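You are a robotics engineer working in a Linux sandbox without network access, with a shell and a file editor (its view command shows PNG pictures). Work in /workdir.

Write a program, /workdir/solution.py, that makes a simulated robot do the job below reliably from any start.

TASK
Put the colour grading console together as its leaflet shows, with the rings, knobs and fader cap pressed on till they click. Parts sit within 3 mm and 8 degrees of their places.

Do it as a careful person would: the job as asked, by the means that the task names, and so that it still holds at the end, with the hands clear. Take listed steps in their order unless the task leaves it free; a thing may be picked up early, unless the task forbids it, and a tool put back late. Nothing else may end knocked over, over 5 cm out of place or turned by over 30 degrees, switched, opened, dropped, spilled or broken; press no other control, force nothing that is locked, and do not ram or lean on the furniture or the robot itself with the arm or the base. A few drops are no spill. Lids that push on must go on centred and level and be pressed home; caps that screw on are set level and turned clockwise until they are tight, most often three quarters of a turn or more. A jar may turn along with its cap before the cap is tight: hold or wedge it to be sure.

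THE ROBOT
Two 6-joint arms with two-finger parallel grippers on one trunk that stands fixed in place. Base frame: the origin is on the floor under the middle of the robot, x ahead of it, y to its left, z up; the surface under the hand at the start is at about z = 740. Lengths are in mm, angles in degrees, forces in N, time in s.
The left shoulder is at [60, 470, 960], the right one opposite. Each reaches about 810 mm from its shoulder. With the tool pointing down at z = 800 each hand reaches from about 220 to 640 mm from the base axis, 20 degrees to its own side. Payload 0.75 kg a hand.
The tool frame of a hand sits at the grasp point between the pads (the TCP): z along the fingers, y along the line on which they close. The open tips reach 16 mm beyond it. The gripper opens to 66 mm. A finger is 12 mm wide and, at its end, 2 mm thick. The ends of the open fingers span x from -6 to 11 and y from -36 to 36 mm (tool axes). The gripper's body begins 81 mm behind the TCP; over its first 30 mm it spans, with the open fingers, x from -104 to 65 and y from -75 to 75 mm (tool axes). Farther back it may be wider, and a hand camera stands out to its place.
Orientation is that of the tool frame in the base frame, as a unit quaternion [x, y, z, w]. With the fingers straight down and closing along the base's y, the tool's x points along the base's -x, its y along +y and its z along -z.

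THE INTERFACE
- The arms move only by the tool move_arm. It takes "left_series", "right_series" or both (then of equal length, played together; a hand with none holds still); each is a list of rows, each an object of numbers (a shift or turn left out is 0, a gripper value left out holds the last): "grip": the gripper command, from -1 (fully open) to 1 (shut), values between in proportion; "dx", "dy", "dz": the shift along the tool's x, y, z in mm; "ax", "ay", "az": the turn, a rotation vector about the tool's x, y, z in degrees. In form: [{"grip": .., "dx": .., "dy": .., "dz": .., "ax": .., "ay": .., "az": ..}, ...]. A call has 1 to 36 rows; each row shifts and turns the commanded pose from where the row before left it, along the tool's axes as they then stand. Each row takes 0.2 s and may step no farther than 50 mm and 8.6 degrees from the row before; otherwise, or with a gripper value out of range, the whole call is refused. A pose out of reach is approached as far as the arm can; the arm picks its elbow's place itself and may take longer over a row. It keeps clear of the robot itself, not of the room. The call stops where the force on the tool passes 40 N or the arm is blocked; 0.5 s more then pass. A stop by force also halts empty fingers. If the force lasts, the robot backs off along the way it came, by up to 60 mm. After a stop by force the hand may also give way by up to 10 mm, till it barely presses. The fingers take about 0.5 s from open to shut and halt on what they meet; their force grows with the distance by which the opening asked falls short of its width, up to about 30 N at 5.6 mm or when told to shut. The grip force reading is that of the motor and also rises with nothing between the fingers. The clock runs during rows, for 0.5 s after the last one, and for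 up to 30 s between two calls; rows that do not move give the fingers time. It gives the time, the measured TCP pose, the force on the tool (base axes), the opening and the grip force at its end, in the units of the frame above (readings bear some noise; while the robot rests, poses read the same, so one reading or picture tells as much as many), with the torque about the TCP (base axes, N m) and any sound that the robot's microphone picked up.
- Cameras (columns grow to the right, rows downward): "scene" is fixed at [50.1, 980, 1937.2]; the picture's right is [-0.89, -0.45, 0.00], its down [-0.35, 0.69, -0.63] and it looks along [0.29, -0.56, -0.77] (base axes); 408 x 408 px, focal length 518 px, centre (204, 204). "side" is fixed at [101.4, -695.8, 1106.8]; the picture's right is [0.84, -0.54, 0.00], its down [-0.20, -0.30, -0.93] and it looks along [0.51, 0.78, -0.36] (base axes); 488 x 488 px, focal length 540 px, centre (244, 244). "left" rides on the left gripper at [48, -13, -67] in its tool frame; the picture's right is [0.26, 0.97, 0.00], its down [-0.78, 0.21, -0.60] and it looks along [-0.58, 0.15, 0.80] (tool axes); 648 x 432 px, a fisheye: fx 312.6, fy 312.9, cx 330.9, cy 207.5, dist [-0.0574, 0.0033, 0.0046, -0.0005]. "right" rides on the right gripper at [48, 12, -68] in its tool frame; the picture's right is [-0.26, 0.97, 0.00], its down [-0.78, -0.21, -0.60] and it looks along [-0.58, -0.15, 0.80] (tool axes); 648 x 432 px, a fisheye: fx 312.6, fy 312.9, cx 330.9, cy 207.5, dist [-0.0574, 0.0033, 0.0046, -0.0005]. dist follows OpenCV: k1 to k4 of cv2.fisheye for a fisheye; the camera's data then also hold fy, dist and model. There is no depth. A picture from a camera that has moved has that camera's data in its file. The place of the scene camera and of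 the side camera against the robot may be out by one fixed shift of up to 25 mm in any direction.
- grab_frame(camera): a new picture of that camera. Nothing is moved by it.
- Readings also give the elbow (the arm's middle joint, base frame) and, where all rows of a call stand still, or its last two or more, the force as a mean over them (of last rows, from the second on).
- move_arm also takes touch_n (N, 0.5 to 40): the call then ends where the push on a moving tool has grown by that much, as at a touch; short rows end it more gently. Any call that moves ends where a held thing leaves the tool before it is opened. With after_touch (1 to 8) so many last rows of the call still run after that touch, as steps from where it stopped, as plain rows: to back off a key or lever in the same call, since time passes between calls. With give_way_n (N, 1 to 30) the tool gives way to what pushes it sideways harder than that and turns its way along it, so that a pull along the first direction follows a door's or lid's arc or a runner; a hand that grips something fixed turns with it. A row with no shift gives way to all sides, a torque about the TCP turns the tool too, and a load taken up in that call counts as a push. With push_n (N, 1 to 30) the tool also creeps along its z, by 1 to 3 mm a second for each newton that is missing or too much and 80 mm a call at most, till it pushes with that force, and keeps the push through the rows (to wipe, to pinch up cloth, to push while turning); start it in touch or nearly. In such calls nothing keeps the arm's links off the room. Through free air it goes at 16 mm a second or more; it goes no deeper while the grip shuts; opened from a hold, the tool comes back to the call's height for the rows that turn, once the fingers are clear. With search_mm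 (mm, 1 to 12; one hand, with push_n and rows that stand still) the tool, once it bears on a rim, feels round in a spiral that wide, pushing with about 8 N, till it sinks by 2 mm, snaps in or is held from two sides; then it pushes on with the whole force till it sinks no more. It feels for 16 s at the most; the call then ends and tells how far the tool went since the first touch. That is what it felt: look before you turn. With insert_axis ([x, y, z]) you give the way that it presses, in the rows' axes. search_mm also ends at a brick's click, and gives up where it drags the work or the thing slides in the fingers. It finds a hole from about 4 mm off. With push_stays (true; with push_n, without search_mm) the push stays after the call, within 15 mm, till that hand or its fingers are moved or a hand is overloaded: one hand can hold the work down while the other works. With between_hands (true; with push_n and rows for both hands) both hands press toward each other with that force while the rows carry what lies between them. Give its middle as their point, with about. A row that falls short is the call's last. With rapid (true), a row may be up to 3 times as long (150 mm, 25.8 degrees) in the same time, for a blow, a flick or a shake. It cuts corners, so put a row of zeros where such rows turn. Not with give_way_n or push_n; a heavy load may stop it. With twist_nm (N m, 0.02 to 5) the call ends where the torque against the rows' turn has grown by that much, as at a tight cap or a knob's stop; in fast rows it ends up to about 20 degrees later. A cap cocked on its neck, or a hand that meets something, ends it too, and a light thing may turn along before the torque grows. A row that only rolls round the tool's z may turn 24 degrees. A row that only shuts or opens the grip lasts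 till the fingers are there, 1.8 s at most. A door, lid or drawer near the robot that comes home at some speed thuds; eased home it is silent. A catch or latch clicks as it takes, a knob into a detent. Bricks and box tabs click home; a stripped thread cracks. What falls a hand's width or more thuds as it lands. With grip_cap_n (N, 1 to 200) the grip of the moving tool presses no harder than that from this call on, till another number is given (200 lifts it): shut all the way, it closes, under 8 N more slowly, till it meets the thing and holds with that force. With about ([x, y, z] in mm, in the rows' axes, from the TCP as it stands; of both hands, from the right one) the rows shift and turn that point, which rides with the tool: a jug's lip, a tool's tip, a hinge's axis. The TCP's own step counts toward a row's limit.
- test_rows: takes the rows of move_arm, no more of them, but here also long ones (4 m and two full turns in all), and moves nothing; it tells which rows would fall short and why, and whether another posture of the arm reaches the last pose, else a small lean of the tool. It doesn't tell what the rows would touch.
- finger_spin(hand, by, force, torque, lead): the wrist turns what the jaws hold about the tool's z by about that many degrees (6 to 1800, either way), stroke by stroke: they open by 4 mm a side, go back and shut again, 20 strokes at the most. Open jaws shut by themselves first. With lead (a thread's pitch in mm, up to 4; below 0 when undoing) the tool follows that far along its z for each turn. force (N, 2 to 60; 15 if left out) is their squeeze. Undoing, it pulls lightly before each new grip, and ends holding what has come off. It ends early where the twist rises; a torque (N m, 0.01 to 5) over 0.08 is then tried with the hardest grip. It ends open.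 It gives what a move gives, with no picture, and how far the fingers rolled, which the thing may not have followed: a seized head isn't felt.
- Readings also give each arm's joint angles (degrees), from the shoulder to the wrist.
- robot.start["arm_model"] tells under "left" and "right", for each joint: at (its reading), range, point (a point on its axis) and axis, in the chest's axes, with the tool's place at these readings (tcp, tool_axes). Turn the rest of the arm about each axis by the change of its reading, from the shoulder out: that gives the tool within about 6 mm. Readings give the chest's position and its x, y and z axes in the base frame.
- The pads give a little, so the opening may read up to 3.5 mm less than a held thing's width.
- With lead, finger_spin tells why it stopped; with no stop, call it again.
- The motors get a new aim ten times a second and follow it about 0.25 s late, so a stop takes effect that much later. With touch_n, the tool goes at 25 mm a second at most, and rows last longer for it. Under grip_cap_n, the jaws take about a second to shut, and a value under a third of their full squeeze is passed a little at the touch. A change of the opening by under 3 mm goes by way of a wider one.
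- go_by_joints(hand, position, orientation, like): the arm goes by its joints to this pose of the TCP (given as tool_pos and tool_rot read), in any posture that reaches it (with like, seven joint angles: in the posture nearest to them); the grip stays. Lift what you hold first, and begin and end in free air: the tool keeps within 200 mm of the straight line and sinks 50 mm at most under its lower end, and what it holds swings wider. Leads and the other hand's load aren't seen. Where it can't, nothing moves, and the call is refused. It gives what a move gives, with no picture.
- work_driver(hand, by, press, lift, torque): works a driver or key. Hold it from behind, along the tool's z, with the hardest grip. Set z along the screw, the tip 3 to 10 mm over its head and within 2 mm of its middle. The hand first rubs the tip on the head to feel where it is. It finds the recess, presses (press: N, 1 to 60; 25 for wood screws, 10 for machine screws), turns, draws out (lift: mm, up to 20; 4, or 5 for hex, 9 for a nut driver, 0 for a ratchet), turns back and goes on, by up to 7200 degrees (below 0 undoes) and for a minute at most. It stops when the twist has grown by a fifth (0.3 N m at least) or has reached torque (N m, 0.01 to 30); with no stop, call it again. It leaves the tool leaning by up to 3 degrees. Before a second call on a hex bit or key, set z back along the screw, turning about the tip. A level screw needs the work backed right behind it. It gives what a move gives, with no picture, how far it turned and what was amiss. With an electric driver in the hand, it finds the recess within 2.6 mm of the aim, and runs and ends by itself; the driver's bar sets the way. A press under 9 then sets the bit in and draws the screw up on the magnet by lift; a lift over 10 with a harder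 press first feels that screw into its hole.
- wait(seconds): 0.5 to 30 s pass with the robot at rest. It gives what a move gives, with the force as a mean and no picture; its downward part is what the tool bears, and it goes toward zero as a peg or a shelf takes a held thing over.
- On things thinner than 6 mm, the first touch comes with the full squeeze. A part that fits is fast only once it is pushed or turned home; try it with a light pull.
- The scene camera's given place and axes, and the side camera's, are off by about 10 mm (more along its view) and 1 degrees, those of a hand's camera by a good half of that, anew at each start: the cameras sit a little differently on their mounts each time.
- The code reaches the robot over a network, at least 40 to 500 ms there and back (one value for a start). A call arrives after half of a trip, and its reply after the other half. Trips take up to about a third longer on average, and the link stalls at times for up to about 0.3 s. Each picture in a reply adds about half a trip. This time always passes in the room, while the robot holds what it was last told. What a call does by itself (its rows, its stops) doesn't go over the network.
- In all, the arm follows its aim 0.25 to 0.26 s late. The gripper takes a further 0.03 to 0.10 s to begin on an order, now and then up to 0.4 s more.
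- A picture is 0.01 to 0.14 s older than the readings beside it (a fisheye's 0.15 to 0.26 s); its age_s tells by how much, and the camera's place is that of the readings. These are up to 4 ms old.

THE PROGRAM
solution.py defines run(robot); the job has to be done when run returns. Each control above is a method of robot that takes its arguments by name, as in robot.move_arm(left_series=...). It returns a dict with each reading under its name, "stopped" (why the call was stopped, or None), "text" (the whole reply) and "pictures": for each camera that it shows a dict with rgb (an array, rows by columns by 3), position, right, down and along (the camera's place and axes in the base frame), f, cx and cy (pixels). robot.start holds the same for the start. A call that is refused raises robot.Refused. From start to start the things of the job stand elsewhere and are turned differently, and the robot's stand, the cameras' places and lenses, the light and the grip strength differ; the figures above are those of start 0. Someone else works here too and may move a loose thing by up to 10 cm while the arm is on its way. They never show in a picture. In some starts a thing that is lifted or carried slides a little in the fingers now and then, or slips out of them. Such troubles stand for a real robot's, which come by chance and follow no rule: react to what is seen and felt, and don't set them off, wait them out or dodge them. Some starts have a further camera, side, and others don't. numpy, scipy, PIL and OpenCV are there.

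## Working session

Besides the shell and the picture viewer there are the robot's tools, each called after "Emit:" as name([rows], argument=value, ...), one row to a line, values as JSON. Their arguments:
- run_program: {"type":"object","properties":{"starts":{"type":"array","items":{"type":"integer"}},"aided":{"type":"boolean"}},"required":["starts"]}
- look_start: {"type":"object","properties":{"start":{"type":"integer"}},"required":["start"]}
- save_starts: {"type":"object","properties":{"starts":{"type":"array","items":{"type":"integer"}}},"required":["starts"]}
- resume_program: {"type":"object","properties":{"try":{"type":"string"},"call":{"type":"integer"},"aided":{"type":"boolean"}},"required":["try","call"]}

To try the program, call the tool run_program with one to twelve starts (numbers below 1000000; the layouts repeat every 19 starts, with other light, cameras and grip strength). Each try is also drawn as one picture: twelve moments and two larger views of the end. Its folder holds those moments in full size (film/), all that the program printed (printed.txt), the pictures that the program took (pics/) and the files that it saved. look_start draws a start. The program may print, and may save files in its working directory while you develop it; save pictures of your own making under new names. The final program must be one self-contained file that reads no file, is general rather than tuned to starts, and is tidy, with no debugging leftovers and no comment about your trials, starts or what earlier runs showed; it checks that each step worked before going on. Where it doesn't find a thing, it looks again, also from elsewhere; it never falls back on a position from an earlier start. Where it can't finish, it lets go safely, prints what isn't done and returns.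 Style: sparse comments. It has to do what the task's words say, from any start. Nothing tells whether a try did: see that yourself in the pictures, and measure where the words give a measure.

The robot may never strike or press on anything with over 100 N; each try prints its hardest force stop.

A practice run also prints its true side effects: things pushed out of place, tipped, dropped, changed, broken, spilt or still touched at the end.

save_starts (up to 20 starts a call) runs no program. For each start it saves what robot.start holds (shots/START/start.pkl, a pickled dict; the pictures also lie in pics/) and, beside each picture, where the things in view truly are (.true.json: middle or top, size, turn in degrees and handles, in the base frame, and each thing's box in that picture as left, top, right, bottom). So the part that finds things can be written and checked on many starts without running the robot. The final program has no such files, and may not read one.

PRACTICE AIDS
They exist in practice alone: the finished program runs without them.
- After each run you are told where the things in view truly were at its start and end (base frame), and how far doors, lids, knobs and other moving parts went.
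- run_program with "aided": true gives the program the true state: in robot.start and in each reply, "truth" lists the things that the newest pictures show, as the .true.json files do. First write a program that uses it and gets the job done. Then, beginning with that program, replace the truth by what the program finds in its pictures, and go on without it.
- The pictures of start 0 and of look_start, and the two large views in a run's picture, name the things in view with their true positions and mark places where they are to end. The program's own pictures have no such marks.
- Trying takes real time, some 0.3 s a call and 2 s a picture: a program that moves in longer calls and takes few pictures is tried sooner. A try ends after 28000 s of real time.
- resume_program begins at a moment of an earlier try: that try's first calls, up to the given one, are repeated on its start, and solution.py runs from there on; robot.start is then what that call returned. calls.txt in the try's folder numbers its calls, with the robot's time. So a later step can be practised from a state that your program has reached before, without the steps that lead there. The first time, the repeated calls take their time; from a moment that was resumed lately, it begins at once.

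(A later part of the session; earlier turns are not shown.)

Emit:
run_program(starts=[169,170,171,172,173,174,175,176,177,178,179,180])

```text
start 169: the program ran to its end; ended at 612 s after 478 calls; force stops 0; side effects: none; picture: runs/023_start169/film.png
truly, at the start (base frame, mm): grading console case middle [503.0, -95.0, 763.0], turned -86.0 degrees; trackball middle [421.0, 109.0, 765.0], turned -85.0 degrees; trackball middle [491.0, 114.0, 765.0], turned -85.0 degrees; trackball middle [561.0, 120.0, 765.0], turned -85.0 degrees; black trackball ring middle [672.0, -313.0, 749.0], turned 67.0 degrees; grey trackball ring middle [357.0, -313.0, 749.0], turned 122.0 degrees; white trackball ring middle [514.0, -306.0, 749.0], turned 69.0 degrees; red trim knob middle [525.0, 201.0, 749.0], turned 91.0 degrees; green trim knob middle [614.0, 181.0, 749.0], turned 78.0 degrees; blue trim knob middle [439.0, 215.0, 749.0], turned 114.0 degrees; yellow fader cap middle [610.0, 229.0, 749.0], turned -14.0 degrees; ball rest middle [491.0, 114.0, 744.0], turned -85.0 degrees
truly, at the end (base frame, mm): grading console case middle [503.0, -95.0, 763.0], turned -86.0 degrees; trackball middle [479.0, -192.0, 783.0], turned -115.0 degrees; trackball middle [473.0, -98.0, 783.0], turned -101.0 degrees; trackball middle [467.0, -2.0, 783.0], turned -100.0 degrees; black trackball ring middle [467.0, -3.0, 781.0], turned 103.0 degrees; grey trackball ring middle [473.0, -97.0, 781.0], turned 137.0 degrees; white trackball ring middle [480.0, -192.0, 781.0], turned 83.0 degrees; red trim knob middle [547.0, 26.0, 784.0], turned 78.0 degrees; green trim knob middle [551.0, -22.0, 784.0], turned 39.0 degrees; blue trim knob middle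 [554.0, -70.0, 784.0], turned 69.0 degrees; yellow fader cap middle [563.0, -200.0, 784.0], turned -87.0 degrees; brass thumb nut middle [440.0, -475.0, 747.0], turned 90.0 degrees; white guide roller middle [433.0, -540.0, 752.0], turned -90.0 degrees; white guide roller middle [491.0, -540.0, 752.0], turned -90.0 degrees; brass thumb nut middle [500.0, -475.0, 747.0], turned 90.0 degrees; steel sprocket middle [556.0, -540.0, 752.0], turned -65.0 degrees
left trackball: the fingers missed it
The console is assembled.

start 170: the program ran to its end; ended at 728 s after 487 calls; force stops 1, the hardest at 40 N; side effects: none; picture: runs/023_start170/film.png
truly, at the start (base frame, mm): grading console case middle [553.0, -90.0, 763.0], turned -93.0 degrees; trackball middle [445.0, 120.0, 765.0], turned -90.0 degrees; trackball middle [515.0, 120.0, 765.0], turned -90.0 degrees; trackball middle [585.0, 120.0, 765.0], turned -90.0 degrees; black trackball ring middle [619.0, -326.0, 749.0], turned 121.0 degrees; grey trackball ring middle [374.0, -216.0, 749.0], turned 60.0 degrees; white trackball ring middle [518.0, -345.0, 749.0], turned 106.0 degrees; red trim knob middle [382.0, 102.0, 749.0], turned 64.0 degrees; green trim knob middle [632.0, 177.0, 749.0], turned 62.0 degrees; blue trim knob middle [456.0, 193.0, 749.0], turned 108.0 degrees; yellow fader cap middle [529.0, 232.0, 749.0], turned -19.0 degrees
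truly, at the end (base frame, mm): grading console case middle [553.0, -89.0, 763.0], turned -93.0 degrees; trackball middle [518.0, -182.0, 783.0], turned -115.0 degrees; trackball middle [523.0, -88.0, 783.0], turned -102.0 degrees; trackball middle [528.0, 7.0, 783.0], turned -99.0 degrees; black trackball ring middle [528.0, 7.0, 781.0], turned 152.0 degrees; grey trackball ring middle [523.0, -88.0, 781.0], turned 61.0 degrees; white trackball ring middle [518.0, -183.0, 781.0], turned 122.0 degrees; red trim knob middle [611.0, 26.0, 784.0], turned 74.0 degrees; green trim knob middle [609.0, -22.0, 784.0], turned 8.0 degrees; blue trim knob middle [606.0, -70.0, 784.0], turned 61.0 degrees; yellow fader cap middle [599.0, -200.0, 784.0], turned 86.0 degrees; brass thumb nut middle [440.0, -475.0, 747.0], turned 90.0 degrees; white guide roller middle [433.0, -540.0, 752.0], turned -90.0 degrees; white guide roller middle [491.0, -540.0, 752.0], turned -90.0 degrees; brass thumb nut middle [500.0, -475.0, 747.0], turned 90.0 degrees; steel sprocket middle [556.0, -540.0, 752.0], turned -65.0 degrees
The console is assembled.

start 171: the program ran to its end; ended at 663 s after 449 calls; force stops 0; side effects: none; picture: runs/023_start171/film.png
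truly, at the start (base frame, mm): grading console case middle [488.0, -100.0, 763.0], turned -84.0 degrees; trackball middle [504.0, 117.0, 765.0], turned -93.0 degrees; trackball middle [574.0, 113.0, 765.0], turned -93.0 degrees; trackball middle [644.0, 109.0, 765.0], turned -93.0 degrees; black trackball ring middle [636.0, -288.0, 749.0], turned 94.0 degrees; grey trackball ring middle [399.0, -315.0, 749.0], turned 110.0 degrees; white trackball ring middle [539.0, -309.0, 749.0], turned 102.0 degrees; red trim knob middle [434.0, 145.0, 749.0], turned 115.0 degrees; green trim knob middle [571.0, 234.0, 749.0], turned 87.0 degrees; blue trim knob middle [523.0, 242.0, 749.0], turned 87.0 degrees; yellow fader cap middle [658.0, 182.0, 749.0], turned 6.0 degrees; brass thumb nut middle [440.0, -475.0, 747.0], turned 90.0 degrees; brass thumb nut middle [500.0, -475.0, 747.0], turned 90.0 degrees; red film gate middle [575.0, -468.0, 760.0], turned -5.0 degrees; white guide roller middle [433.0, -540.0, 752.0], turned -90.0 degrees; white guide roller middle [491.0, -540.0, 752.0], turned -90.0 degrees
truly, at the end (base frame, mm): grading console case middle [431.0, -87.0, 763.0], turned -84.0 degrees; trackball middle [411.0, -184.0, 783.0], turned -124.0 degrees; trackball middle [391.0, 5.0, 783.0], turned -112.0 degrees; trackball middle [401.0, -90.0, 783.0], turned -149.0 degrees; black trackball ring middle [391.0, 4.0, 781.0], turned 131.0 degrees; grey trackball ring middle [401.0, -90.0, 781.0], turned 133.0 degrees; white trackball ring middle [411.0, -185.0, 781.0], turned 122.0 degrees; red trim knob middle [470.0, 36.0, 784.0], turned 108.0 degrees; green trim knob middle [475.0, -12.0, 784.0], turned 66.0 degrees; blue trim knob middle [480.0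, -60.0, 784.0], turned 62.0 degrees; yellow fader cap middle [494.0, -189.0, 784.0], turned -84.0 degrees; white guide roller middle [433.0, -540.0, 752.0], turned -90.0 degrees; brass thumb nut middle [440.0, -475.0, 747.0], turned 90.0 degrees; white guide roller middle [491.0, -540.0, 752.0], turned -90.0 degrees; brass thumb nut middle [500.0, -475.0, 747.0], turned 90.0 degrees; steel sprocket middle [556.0, -540.0, 752.0], turned -65.0 degrees
The console is assembled.

start 172: the program ran to its end; ended at 616 s after 417 calls; force stops 0; side effects: none; picture: runs/023_start172/film.png
truly, at the start (base frame, mm): grading console case middle [481.0, -88.0, 763.0], turned -100.0 degrees; trackball middle [388.0, 125.0, 765.0], turned -92.0 degrees; trackball middle [458.0, 122.0, 765.0], turned -92.0 degrees; trackball middle [528.0, 120.0, 765.0], turned -92.0 degrees; black trackball ring middle [624.0, -304.0, 749.0], turned 98.0 degrees; grey trackball ring middle [412.0, -320.0, 749.0], turned 111.0 degrees; white trackball ring middle [544.0, -337.0, 749.0], turned 88.0 degrees; red trim knob middle [527.0, 234.0, 749.0], turned 53.0 degrees; green trim knob middle [622.0, 129.0, 749.0], turned 106.0 degrees; blue trim knob middle [445.0, 199.0, 749.0], turned 87.0 degrees; yellow fader cap middle [690.0, 153.0, 749.0], turned -23.0 degrees; ball rest middle [458.0, 122.0, 744.0], turned -92.0 degrees; brass thumb nut middle [440.0, -475.0, 747.0], turned 90.0 degrees; brass thumb nut middle [500.0, -475.0, 747.0], turned 90.0 degrees; red film gate middle [575.0, -468.0, 760.0], turned -5.0 degrees; grading console leaflet middle [778.0, -122.0, 873.0], turned -87.0 degrees
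truly, at the end (base frame, mm): grading console case middle [421.0, -73.0, 763.0], turned -92.0 degrees; trackball middle [388.0, -167.0, 783.0], turned -111.0 degrees; trackball middle [391.0, -72.0, 783.0], turned -109.0 degrees; trackball middle [394.0, 23.0, 783.0], turned -112.0 degrees; black trackball ring middle [394.0, 23.0, 781.0], turned 136.0 degrees; grey trackball ring middle [391.0, -72.0, 781.0], turned 138.0 degrees; white trackball ring middle [389.0, -167.0, 781.0], turned 115.0 degrees; red trim knob middle [476.0, 44.0, 784.0], turned 35.0 degrees; green trim knob middle [475.0, -4.0, 784.0], turned 98.0 degrees; blue trim knob middle [474.0, -52.0, 784.0], turned 62.0 degrees; yellow fader cap middle [470.0, -182.0, 784.0], turned -92.0 degrees; white guide roller middle [433.0, -540.0, 752.0], turned -90.0 degrees; brass thumb nut middle [440.0, -475.0, 747.0], turned 90.0 degrees; white guide roller middle [491.0, -540.0, 752.0], turned -90.0 degrees; brass thumb nut middle [500.0, -475.0, 747.0], turned 90.0 degrees; steel sprocket middle [556.0, -540.0, 752.0], turned -65.0 degrees
The console is assembled.

start 173: the program ran to its end; ended at 688 s after 514 calls; force stops 0; side effects: none; picture: runs/023_start173/film.png
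truly, at the start (base frame, mm): grading console case middle [537.0, -79.0, 763.0], turned -92.0 degrees; trackball middle [398.0, 132.0, 765.0], turned -89.0 degrees; trackball middle [468.0, 133.0, 765.0], turned -89.0 degrees; trackball middle [538.0, 134.0, 765.0], turned -89.0 degrees; black trackball ring middle [644.0, -349.0, 749.0], turned 88.0 degrees; grey trackball ring middle [309.0, -248.0, 749.0], turned 75.0 degrees; white trackball ring middle [397.0, -307.0, 749.0], turned 81.0 degrees; red trim knob middle [495.0, 191.0, 749.0], turned 96.0 degrees; green trim knob middle [562.0, 200.0, 749.0], turned 92.0 degrees; blue trim knob middle [440.0, 192.0, 749.0], turned 70.0 degrees; yellow fader cap middle [536.0, 242.0, 749.0], turned -4.0 degrees; ball rest middle [468.0, 133.0, 744.0], turned -89.0 degrees; brass thumb nut middle [440.0, -475.0, 747.0], turned 90.0 degrees; brass thumb nut middle [500.0, -475.0, 747.0], turned 90.0 degrees
truly, at the end (base frame, mm): grading console case middle [537.0, -79.0, 763.0], turned -92.0 degrees; trackball middle [508.0, -78.0, 783.0], turned -109.0 degrees; trackball middle [504.0, -173.0, 783.0], turned -106.0 degrees; trackball middle [511.0, 17.0, 783.0], turned -98.0 degrees; black trackball ring middle [511.0, 17.0, 781.0], turned 123.0 degrees; grey trackball ring middle [507.0, -78.0, 781.0], turned 75.0 degrees; white trackball ring middle [504.0, -173.0, 781.0], turned 89.0 degrees; red trim knob middle [594.0, 37.0, 784.0], turned 90.0 degrees; green trim knob middle [592.0, -11.0, 784.0], turned 39.0 degrees; blue trim knob middle [590.0, -59.0, 784.0], turned 33.0 degrees; yellow fader cap middle [586.0, -189.0, 784.0], turned 87.0 degrees; brass thumb nut middle [440.0, -475.0, 747.0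], turned 90.0 degrees; white guide roller middle [433.0, -540.0, 752.0], turned -90.0 degrees; white guide roller middle [491.0, -540.0, 752.0], turned -90.0 degrees; brass thumb nut middle [500.0, -475.0, 747.0], turned 90.0 degrees; steel sprocket middle [556.0, -540.0, 752.0], turned -65.0 degrees
right trackball: the fingers missed it
The console is assembled.

start 174: the program ran to its end; ended at 560 s after 466 calls; force stops 1, the hardest at 40 N; side effects: none; picture: runs/023_start174/film.png
truly, at the start (base frame, mm): grading console case middle [547.0, -92.0, 763.0], turned -80.0 degrees; trackball middle [437.0, 131.0, 765.0], turned -95.0 degrees; trackball middle [506.0, 126.0, 765.0], turned -95.0 degrees; trackball middle [576.0, 120.0, 765.0], turned -95.0 degrees; black trackball ring middle [621.0, -339.0, 749.0], turned 79.0 degrees; grey trackball ring middle [332.0, -269.0, 749.0], turned 98.0 degrees; white trackball ring middle [486.0, -343.0, 749.0], turned 104.0 degrees; red trim knob middle [643.0, 198.0, 749.0], turned 125.0 degrees; green trim knob middle [577.0, 202.0, 749.0], turned 77.0 degrees; blue trim knob middle [358.0, 103.0, 749.0], turned 94.0 degrees; yellow fader cap middle [529.0, 232.0, 749.0], turned 2.0 degrees; ball rest middle [506.0, 126.0, 744.0], turned -95.0 degrees; brass thumb nut middle [440.0, -475.0, 747.0], turned 90.0 degrees; brass thumb nut middle [500.0, -475.0, 747.0], turned 90.0 degrees; red film gate middle [575.0, -468.0, 760.0], turned -5.0 degrees; white guide roller middle [433.0, -540.0, 752.0], turned -90.0 degrees
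truly, at the end (base frame, mm): grading console case middle [547.0, -92.0, 763.0], turned -80.0 degrees; trackball middle [534.0, -191.0, 783.0], turned -125.0 degrees; trackball middle [518.0, -97.0, 783.0], turned -109.0 degrees; trackball middle [502.0, -3.0, 783.0], turned -111.0 degrees; black trackball ring middle [502.0, -4.0, 781.0], turned 113.0 degrees; grey trackball ring middle [518.0, -97.0, 781.0], turned 100.0 degrees; white trackball ring middle [534.0, -191.0, 781.0], turned 118.0 degrees; red trim knob middle [579.0, 33.0, 784.0], turned 110.0 degrees; green trim knob middle [587.0, -15.0, 784.0], turned 27.0 degrees; blue trim knob middle [595.0, -62.0, 784.0], turned 68.0 degrees; yellow fader cap middle [617.0, -190.0, 784.0], turned -81.0 degrees; white guide roller middle [433.0, -540.0, 752.0], turned -90.0 degrees; brass thumb nut middle [440.0, -475.0, 747.0], turned 90.0 degrees; white guide roller middle [491.0, -540.0, 752.0], turned -90.0 degrees; brass thumb nut middle [500.0, -475.0, 747.0], turned 90.0 degrees; steel sprocket middle [556.0, -540.0, 752.0], turned -65.0 degrees
The console is assembled.

start 175: the program ran to its end; ended at 606 s after 527 calls; force stops 0; side effects: none; picture: runs/023_start175/film.png
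truly, at the start (base frame, mm): grading console case middle [505.0, -86.0, 763.0], turned -78.0 degrees; trackball middle [465.0, 128.0, 765.0], turned -91.0 degrees; trackball middle [535.0, 127.0, 765.0], turned -91.0 degrees; trackball middle [605.0, 126.0, 765.0], turned -91.0 degrees; black trackball ring middle [688.0, -298.0, 749.0], turned 106.0 degrees; grey trackball ring middle [411.0, -319.0, 749.0], turned 110.0 degrees; white trackball ring middle [549.0, -346.0, 749.0], turned 69.0 degrees; red trim knob middle [559.0, 233.0, 749.0], turned 103.0 degrees; green trim knob middle [515.0, 211.0, 749.0], turned 75.0 degrees; blue trim knob middle [438.0, 232.0, 749.0], turned 110.0 degrees; yellow fader cap middle [621.0, 200.0, 749.0], turned 22.0 degrees; ball rest middle [535.0, 127.0, 744.0], turned -91.0 degrees; brass thumb nut middle [440.0, -475.0, 747.0], turned 90.0 degrees
truly, at the end (base frame, mm): grading console case middle [505.0, -86.0, 763.0], turned -78.0 degrees; trackball middle [495.0, -185.0, 783.0], turned -116.0 degrees; trackball middle [476.0, -93.0, 783.0], turned -109.0 degrees; trackball middle [456.0, 1.0, 783.0], turned -112.0 degrees; black trackball ring middle [457.0, 1.0, 781.0], turned 140.0 degrees; grey trackball ring middle [476.0, -92.0, 781.0], turned 129.0 degrees; white trackball ring middle [495.0, -185.0, 781.0], turned 88.0 degrees; red trim knob middle [532.0, 40.0, 784.0], turned 98.0 degrees; green trim knob middle [542.0, -7.0, 784.0], turned 63.0 degrees; blue trim knob middle [552.0, -54.0, 784.0], turned 66.0 degrees; yellow fader cap middle [578.0, -181.0, 784.0], turned -78.0 degrees; brass thumb nut middle [440.0, -475.0, 747.0], turned 90.0 degrees; white guide roller middle [433.0, -540.0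, 752.0], turned -90.0 degrees; white guide roller middle [491.0, -540.0, 752.0], turned -90.0 degrees; brass thumb nut middle [500.0, -475.0, 747.0], turned 90.0 degrees; steel sprocket middle [556.0, -540.0, 752.0], turned -65.0 degrees
red knob: it doesn't go on
The console is assembled.

start 176: the program ran to its end; ended at 761 s after 492 calls; force stops 1, the hardest at 40 N; side effects: none; picture: runs/023_start176/film.png
truly, at the start (base frame, mm): grading console case middle [504.0, -76.0, 763.0], turned -88.0 degrees; trackball middle [457.0, 127.0, 765.0], turned -88.0 degrees; trackball middle [527.0, 130.0, 765.0], turned -88.0 degrees; trackball middle [597.0, 133.0, 765.0], turned -88.0 degrees; black trackball ring middle [634.0, -309.0, 749.0], turned 70.0 degrees; grey trackball ring middle [446.0, -344.0, 749.0], turned 84.0 degrees; white trackball ring middle [546.0, -346.0, 749.0], turned 97.0 degrees; red trim knob middle [472.0, 226.0, 749.0], turned 86.0 degrees; green trim knob middle [520.0, 203.0, 749.0], turned 68.0 degrees; blue trim knob middle [432.0, 197.0, 749.0], turned 79.0 degrees; yellow fader cap middle [622.0, 220.0, 749.0], turned 1.0 degrees; ball rest middle [527.0, 130.0, 744.0], turned -88.0 degrees; brass thumb nut middle [440.0, -475.0, 747.0], turned 90.0 degrees; brass thumb nut middle [500.0, -475.0, 747.0], turned 90.0 degrees; red film gate middle [575.0, -468.0, 760.0], turned -5.0 degrees; white guide roller middle [433.0, -540.0, 752.0], turned -90.0 degrees
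truly, at the end (base frame, mm): grading console case middle [504.0, -76.0, 763.0], turned -88.0 degrees; trackball middle [477.0, -172.0, 783.0], turned -107.0 degrees; trackball middle [474.0, -77.0, 783.0], turned -105.0 degrees; trackball middle [471.0, 18.0, 783.0], turned -104.0 degrees; black trackball ring middle [470.0, 18.0, 781.0], turned 105.0 degrees; grey trackball ring middle [474.0, -77.0, 781.0], turned 110.0 degrees; white trackball ring middle [477.0, -172.0, 781.0], turned 118.0 degrees; red trim knob middle [552.0, 44.0, 784.0], turned 76.0 degrees; green trim knob middle [553.0, -4.0, 784.0], turned 23.0 degrees; blue trim knob middle [555.0, -52.0, 784.0], turned 37.0 degrees; yellow fader cap middle [559.0, -182.0, 784.0], turned -88.0 degrees; brass thumb nut middle [440.0, -475.0, 747.0], turned 90.0 degrees; white guide roller middle [433.0, -540.0, 752.0], turned -90.0 degrees; white guide roller middle [491.0, -540.0, 752.0], turned -90.0 degrees; brass thumb nut middle [500.0, -475.0, 747.0], turned 90.0 degrees; steel sprocket middle [556.0, -540.0, 752.0], turned -65.0 degrees
The console is assembled.

start 177: the program ran to its end; ended at 630 s after 471 calls; force stops 0; side effects: none; picture: runs/023_start177/film.png
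truly, at the start (base frame, mm): grading console case middle [518.0, -43.0, 763.0], turned -74.0 degrees; trackball middle [506.0, 175.0, 765.0], turned -90.0 degrees; trackball middle [576.0, 175.0, 765.0], turned -90.0 degrees; trackball middle [646.0, 175.0, 765.0], turned -90.0 degrees; black trackball ring middle [685.0, -282.0, 749.0], turned 89.0 degrees; grey trackball ring middle [449.0, -280.0, 749.0], turned 79.0 degrees; white trackball ring middle [584.0, -285.0, 749.0], turned 117.0 degrees; red trim knob middle [429.0, 233.0, 749.0], turned 122.0 degrees; green trim knob middle [628.0, 284.0, 749.0], turned 110.0 degrees; blue trim knob middle [494.0, 269.0, 749.0], turned 66.0 degrees; yellow fader cap middle [550.0, 278.0, 749.0], turned 2.0 degrees; brass thumb nut middle [490.0, -425.0, 747.0], turned 90.0 degrees
truly, at the end (base frame, mm): grading console case middle [518.0, -43.0, 763.0], turned -74.0 degrees; trackball middle [515.0, -143.0, 783.0], turned -119.0 degrees; trackball middle [462.0, 39.0, 783.0], turned -107.0 degrees; trackball middle [489.0, -52.0, 783.0], turned -161.0 degrees; black trackball ring middle [462.0, 39.0, 781.0], turned 130.0 degrees; grey trackball ring middle [489.0, -52.0, 781.0], turned 98.0 degrees; white trackball ring middle [515.0, -143.0, 781.0], turned 133.0 degrees; red trim knob middle [535.0, 84.0, 784.0], turned 105.0 degrees; green trim knob middle [548.0, 38.0, 784.0], turned 83.0 degrees; blue trim knob middle [561.0, -8.0, 784.0], turned 47.0 degrees; yellow fader cap middle [598.0, -133.0, 784.0], turned -74.0 degrees; white guide roller middle [483.0, -490.0, 752.0], turned -90.0 degrees; brass thumb nut middle [490.0, -425.0, 747.0], turned 90.0 degrees; white guide roller middle [541.0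, -490.0, 752.0], turned -90.0 degrees; brass thumb nut middle [550.0, -425.0, 747.0], turned 90.0 degrees; steel sprocket middle [606.0, -490.0, 752.0], turned -65.0 degrees
The console is assembled.

start 178: the program ran to its end; ended at 721 s after 475 calls; force stops 1, the hardest at 40 N; side effects: none; picture: runs/023_start178/film.png
truly, at the start (base frame, mm): grading console case middle [532.0, -95.0, 763.0], turned -104.0 degrees; trackball middle [462.0, 126.0, 765.0], turned -90.0 degrees; trackball middle [532.0, 126.0, 765.0], turned -90.0 degrees; trackball middle [602.0, 126.0, 765.0], turned -90.0 degrees; black trackball ring middle [629.0, -332.0, 749.0], turned 99.0 degrees; grey trackball ring middle [326.0, -292.0, 749.0], turned 113.0 degrees; white trackball ring middle [497.0, -322.0, 749.0], turned 78.0 degrees; red trim knob middle [384.0, 117.0, 749.0], turned 60.0 degrees; green trim knob middle [663.0, 161.0, 749.0], turned 72.0 degrees; blue trim knob middle [414.0, 198.0, 749.0], turned 108.0 degrees; yellow fader cap middle [617.0, 239.0, 749.0], turned -42.0 degrees
truly, at the end (base frame, mm): grading console case middle [532.0, -95.0, 763.0], turned -104.0 degrees; trackball middle [481.0, -180.0, 783.0], turned -112.0 degrees; trackball middle [504.0, -88.0, 783.0], turned -101.0 degrees; trackball middle [526.0, 5.0, 783.0], turned -103.0 degrees; black trackball ring middle [526.0, 5.0, 781.0], turned 131.0 degrees; grey trackball ring middle [503.0, -88.0, 781.0], turned 120.0 degrees; white trackball ring middle [481.0, -180.0, 781.0], turned 93.0 degrees; red trim knob middle [611.0, 7.0, 784.0], turned 67.0 degrees; green trim knob middle [600.0, -39.0, 784.0], turned 19.0 degrees; blue trim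 knob middle [588.0, -86.0, 784.0], turned 64.0 degrees; yellow fader cap middle [557.0, -212.0, 784.0], turned -104.0 degrees; white guide roller middle [433.0, -540.0, 752.0], turned -90.0 degrees; brass thumb nut middle [440.0, -475.0, 747.0], turned 90.0 degrees; white guide roller middle [491.0, -540.0, 752.0], turned -90.0 degrees; brass thumb nut middle [500.0, -475.0, 747.0], turned 90.0 degrees; steel sprocket middle [556.0, -540.0, 752.0], turned -65.0 degrees
The console is assembled.

start 179: the program ran to its end; ended at 650 s after 484 calls; force stops 0; side effects: none; picture: runs/023_start179/film.png
truly, at the start (base frame, mm): grading console case middle [514.0, -92.0, 763.0], turned -94.0 degrees; trackball middle [451.0, 113.0, 765.0], turned -84.0 degrees; trackball middle [521.0, 121.0, 765.0], turned -84.0 degrees; trackball middle [590.0, 128.0, 765.0], turned -84.0 degrees; black trackball ring middle [696.0, -292.0, 749.0], turned 81.0 degrees; grey trackball ring middle [328.0, -227.0, 749.0], turned 108.0 degrees; white trackball ring middle [544.0, -352.0, 749.0], turned 70.0 degrees; red trim knob middle [507.0, 217.0, 749.0], turned 80.0 degrees; green trim knob middle [550.0, 208.0, 749.0], turned 104.0 degrees; blue trim knob middle [434.0, 233.0, 749.0], turned 60.0 degrees; yellow fader cap middle [611.0, 225.0, 749.0], turned -6.0 degrees; ball rest middle [521.0, 121.0, 744.0], turned -84.0 degrees
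truly, at the end (base frame, mm): grading console case middle [514.0, -92.0, 763.0], turned -94.0 degrees; trackball middle [478.0, -184.0, 783.0], turned -105.0 degrees; trackball middle [484.0, -89.0, 783.0], turned -97.0 degrees; trackball middle [490.0, 6.0, 783.0], turned -99.0 degrees; black trackball ring middle [490.0, 5.0, 781.0], turned 109.0 degrees; grey trackball ring middle [484.0, -90.0, 781.0], turned 101.0 degrees; white trackball ring middle [478.0, -185.0, 781.0], turned 91.0 degrees; red trim knob middle [573.0, 23.0, 784.0], turned 68.0 degrees; green trim knob middle [570.0, -25.0, 784.0], turned 56.0 degrees; blue trim knob middle [567.0, -73.0, 784.0], turned 19.0 degrees; yellow fader cap middle [559.0, -203.0, 784.0], turned -94.0 degrees; white guide roller middle [433.0, -540.0, 752.0], turned -90.0 degrees; brass thumb nut middle [440.0, -475.0, 747.0], turned 90.0 degrees; white guide roller middle [491.0, -540.0, 752.0], turned -90.0 degrees; brass thumb nut middle [500.0, -475.0, 747.0], turned 90.0 degrees; steel sprocket middle [556.0, -540.0, 752.0], turned -65.0 degrees
The console is assembled.

start 180: the program ran to its end; ended at 588 s after 468 calls; force stops 0; side effects: none; picture: runs/023_start180/film.png
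truly, at the start (base frame, mm): grading console case middle [497.0, -95.0, 763.0], turned -100.0 degrees; trackball middle [466.0, 133.0, 765.0], turned -93.0 degrees; trackball middle [536.0, 129.0, 765.0], turned -93.0 degrees; trackball middle [606.0, 125.0, 765.0], turned -93.0 degrees; black trackball ring middle [664.0, -211.0, 749.0], turned 92.0 degrees; grey trackball ring middle [402.0, -321.0, 749.0], turned 83.0 degrees; white trackball ring middle [563.0, -322.0, 749.0], turned 62.0 degrees; red trim knob middle [506.0, 234.0, 749.0], turned 115.0 degrees; green trim knob middle [573.0, 190.0, 749.0], turned 77.0 degrees; blue trim knob middle [352.0, 87.0, 749.0], turned 87.0 degrees; yellow fader cap middle [683.0, 172.0, 749.0], turned -43.0 degrees; ball rest middle [536.0, 129.0, 744.0], turned -93.0 degrees
truly, at the end (base frame, mm): grading console case middle [497.0, -95.0, 763.0], turned -100.0 degrees; trackball middle [451.0, -183.0, 783.0], turned -113.0 degrees; trackball middle [484.0, 4.0, 783.0], turned -104.0 degrees; trackball middle [467.0, -89.0, 783.0], turned -82.0 degrees; black trackball ring middle [484.0, 4.0, 781.0], turned 109.0 degrees; grey trackball ring middle [467.0, -90.0, 781.0], turned 102.0 degrees; white trackball ring middle [451.0, -183.0, 781.0], turned 82.0 degrees; red trim knob middle [569.0, 12.0, 784.0], turned 102.0 degrees; green trim knob middle [560.0, -35.0, 784.0], turned 31.0 degrees; blue trim knob middle [552.0, -82.0, 784.0], turned 63.0 degrees; yellow fader cap middle [529.0, -210.0, 784.0], turned -100.0 degrees; white guide roller middle [433.0, -540.0, 752.0], turned -90.0 degrees; brass thumb nut middle [440.0, -475.0, 747.0], turned 90.0 degrees; white guide roller middle [491.0, -540.0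, 752.0], turned -90.0 degrees; brass thumb nut middle [500.0, -475.0, 747.0], turned 90.0 degrees; steel sprocket middle [556.0, -540.0, 752.0], turned -65.0 degrees
The console is assembled.
```

```bash
cd /workdir && cmp solution.py final2.py && cmp solution.py runs/023_start169/solution.py && echo same
cat > meas.py <<'E'
import numpy as np
# console x y yaw | balls | black grey white | red green blue | cap x y yaw
D={169:"503 -95 -86 479 -192 473 -98 467 -2 467 -3 473 -97 480 -192 547 26 551 -22 554 -70 563 -200 -87",
170:"553 -89 -93 518 -182 523 -88 528 7 528 7 523 -88 518 -183 611 26 609 -22 606 -70 599 -200 86",
171:"431 -87 -84 411 -184 391 5 401 -90 391 4 401 -90 411 -185 470 36 475 -12 480 -60 494 -189 -84",
172:"421 -73 -92 388 -167 391 -72 394 23 394 23 391 -72 389 -167 476 44 475 -4 474 -52 470 -182 -92",
173:"537 -79 -92 508 -78 504 -173 511 17 511 17 507 -78 504 -173 594 37 592 -11 590 -59 586 -189 87",
174:"547 -92 -80 534 -191 518 -97 502 -3 502 -4 518 -97 534 -191 579 33 587 -15 595 -62 617 -190 -81",
175:"505 -86 -78 495 -185 476 -93 456 1 457 1 476 -92 495 -185 532 40 542 -7 552 -54 578 -181 -78",
176:"504 -76 -88 477 -172 474 -77 471 18 470 18 474 -77 477 -172 552 44 553 -4 555 -52 559 -182 -88",
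177:"518 -43 -74 515 -143 462 39 489 -52 462 39 489 -52 515 -143 535 84 548 38 561 -8 598 -133 -74",
178:"532 -95 -104 481 -180 504 -88 526 5 526 5 503 -88 481 -180 611 7 600 -39 588 -86 557 -212 -104",
179:"514 -92 -94 478 -184 484 -89 490 6 490 5 484 -90 478 -185 573 23 570 -25 567 -73 559 -203 -94",
180:"497 -95 -100 451 -183 484 4 467 -89 484 4 467 -90 451 -183 569 12 560 -35 552 -82 529 -210 -100"}
S=np.array([(-95,-30),(0,-30),(95,-30)]*2+[(-118,52),(-70,52),(-22,52),(108,52)])
for k,s in D.items():
    v=np.array(s.split(),float);a=np.radians(v[2]);R=np.array([[np.cos(a),-np.sin(a)],[np.sin(a),np.cos(a)]])
    P=(v[3:-1].reshape(-1,2)-v[:2])@R;P[:3]=P[:3][P[:3,0].argsort()]
    print(k,'worst %.1f mm'%np.linalg.norm(P-S,axis=1).max(),'cap %d deg'%abs((v[-1]-v[2]+90)%180-90))
E
python meas.py; ls runs/023_start171/pics | head -5; ls runs/023_start171/pics | wc -l
```

```text
same
169 worst 1.1 mm cap 1 deg
170 worst 0.7 mm cap 1 deg
171 worst 0.7 mm cap 0 deg
172 worst 1.4 mm cap 0 deg
173 worst 1.0 mm cap 1 deg
174 worst 1.4 mm cap 1 deg
175 worst 1.1 mm cap 0 deg
176 worst 0.7 mm cap 0 deg
177 worst 1.4 mm cap 0 deg
178 worst 1.1 mm cap 0 deg
179 worst 1.4 mm cap 0 deg
180 worst 0.9 mm cap 0 deg
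000_left.json
000_left.png
000_right.json
000_right.png
000_scene.json
198
```

View /workdir/runs/023_start171/film.png

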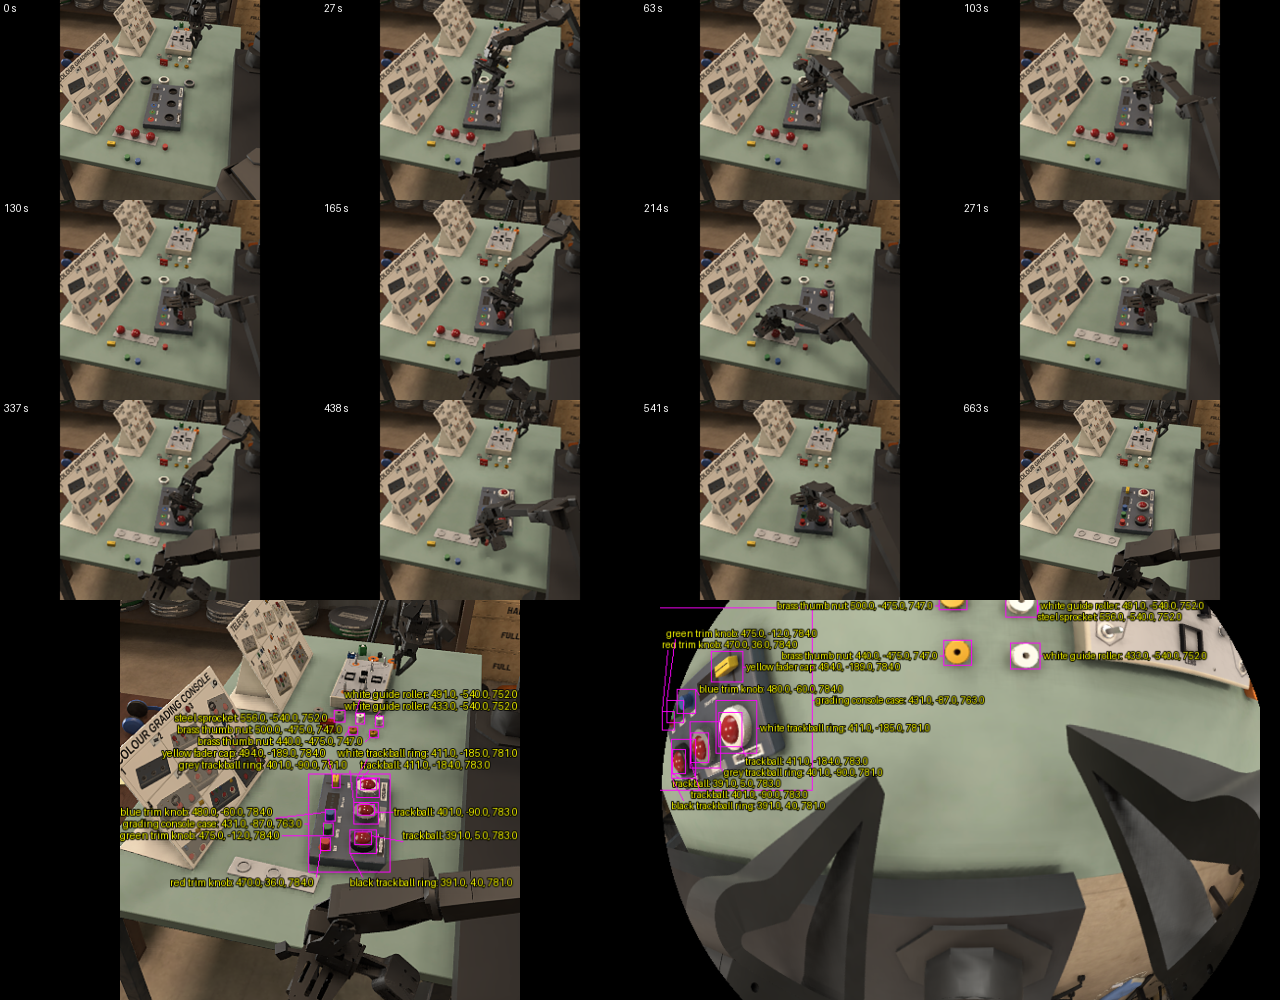

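View /workdir/runs/023_start172/film.png

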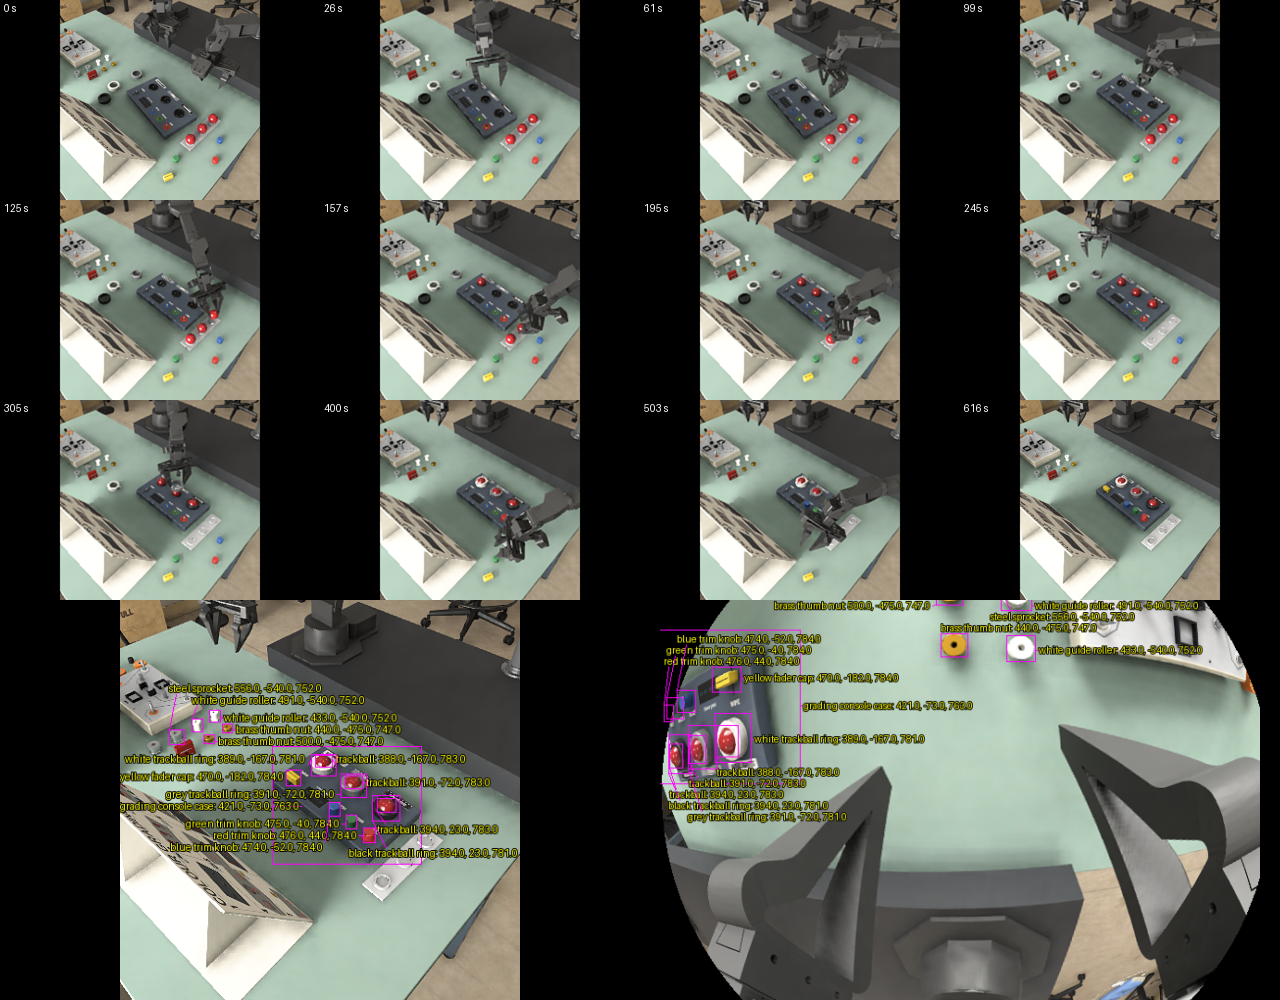

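```bash
cd /workdir && cmp solution.py final2.py && echo same && wc -l solution.py && python3 -c "import ast;ast.parse(open('solution.py').read());print('parses')" && grep -nE "open\(|np\.load|pickle|imwrite|imread|truth|savez" solution.py; grep -n "#" solution.py | head -60; ls -t | head -20
```

```text
same
1640 solution.py
parses
91:# ---------------------------------------------------------------- pictures
186:# ---------------------------------------------------------------- the console
187:# Its frame: origin in the middle of the face, x towards HIGHLIGHTS, y towards the knobs.
190:MIDDLE = vec(490, -30, TABLE + FACE_HEIGHT)   # of the work area, where the cameras look for it first
327:# ---------------------------------------------------------------- the fingers
328:# Corners in the tool's frame, with y counted outwards from the pad.
398:# ---------------------------------------------------------------- kinematics
457:# ---------------------------------------------------------------- calibration
543:# ---------------------------------------------------------------- moving an arm
545:REACH = 598.0     # from shoulder to wrist
547:PAD = vec(3, 0, 17)     # between the fingertips, in the tool's frame
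560:    SLACK = vec(0.1, 1.1, 0.35, 0.2, 0.2, 0.2)   # how far friction holds each joint behind its aim
561:    DROOP = vec(0, 1.3, 0, 0, 0.2, 0)            # and how far its weight takes it beyond
563:    SPRING = 250e3                               # of the shoulder, in N mm per radian
568:        self.part, self.held, self.width = None, None, 0.0   # what it holds, its pose in the hand, the opening on it
779:# ---------------------------------------------------------------- the loose parts
780:# A part's frame has its origin in the middle of its underside; a ball's is at its centre.
787:        self.locks = 50.0 * np.isin(np.arange(6), unseen)   # turns that don't show are not fitted
870:        self.pinch = pinch      # height in the part's frame at which the pads cross its axis
871:        self.seated = seated    # its height over the face when it is home
872:        self.meets = meets      # and where it first touches
1012:# ---------------------------------------------------------------- what is where
1017:        self.pose = None     # where it was last seen loose
1018:        self.sits = None     # the seat that it is in, if any
1019:        self.fast = False    # whether it has clicked there
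1020:        self.shades = []     # a ring's shade in each close look
1021:        self.doubted = None  # where the fingers didn't find it
1036:        self.phantoms = []   # kinds and poses that a close look didn't bear out
1229:# ---------------------------------------------------------------- choosing how to hold a part
1233:LEAST_PLAY = vec(4, 1.5, 4, 4, 4, 4)   # between each joint and the ends of its range
1288:            skew, roll = max(abs(roll) - 166, 0), np.clip(roll, -166, 166)   # the closing jaws square a cap up
1345:# ---------------------------------------------------------------- picking and placing
1347:IN_HAND = vec(0.5, 0.5, 2, 3, 3, 3)   # how stiffly a held part's pose is tied to the last
1355:        self.origin = None   # the seat, pose and hold from which the held part was taken
1365:        confirmed = False   # its place, by a look from elsewhere
1404:        elif not (part.doubted and distance(part.doubted, pose) < 3):   # unless it was found here once more
1514:        except Trouble:   # it has caught on its seat
1558:        radius, heights = (9, (12, 17)) if part.kind is BALL else (2.5, (2, 6, 10))   # a knob covers its shaft
1564:        if arm.lost() or arm.stops > 1:   # gone, or caught on something that bears it
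meas.py
runs
final2.py
__pycache__
solution.py
c_work.py
e13.py
c_cell.py
final1.py
c_geom.py
bak6
e12.py
dev.py
c_arm.py
c_console.py
c_plan.py
t_g.py
t_g2.py
tmp
```

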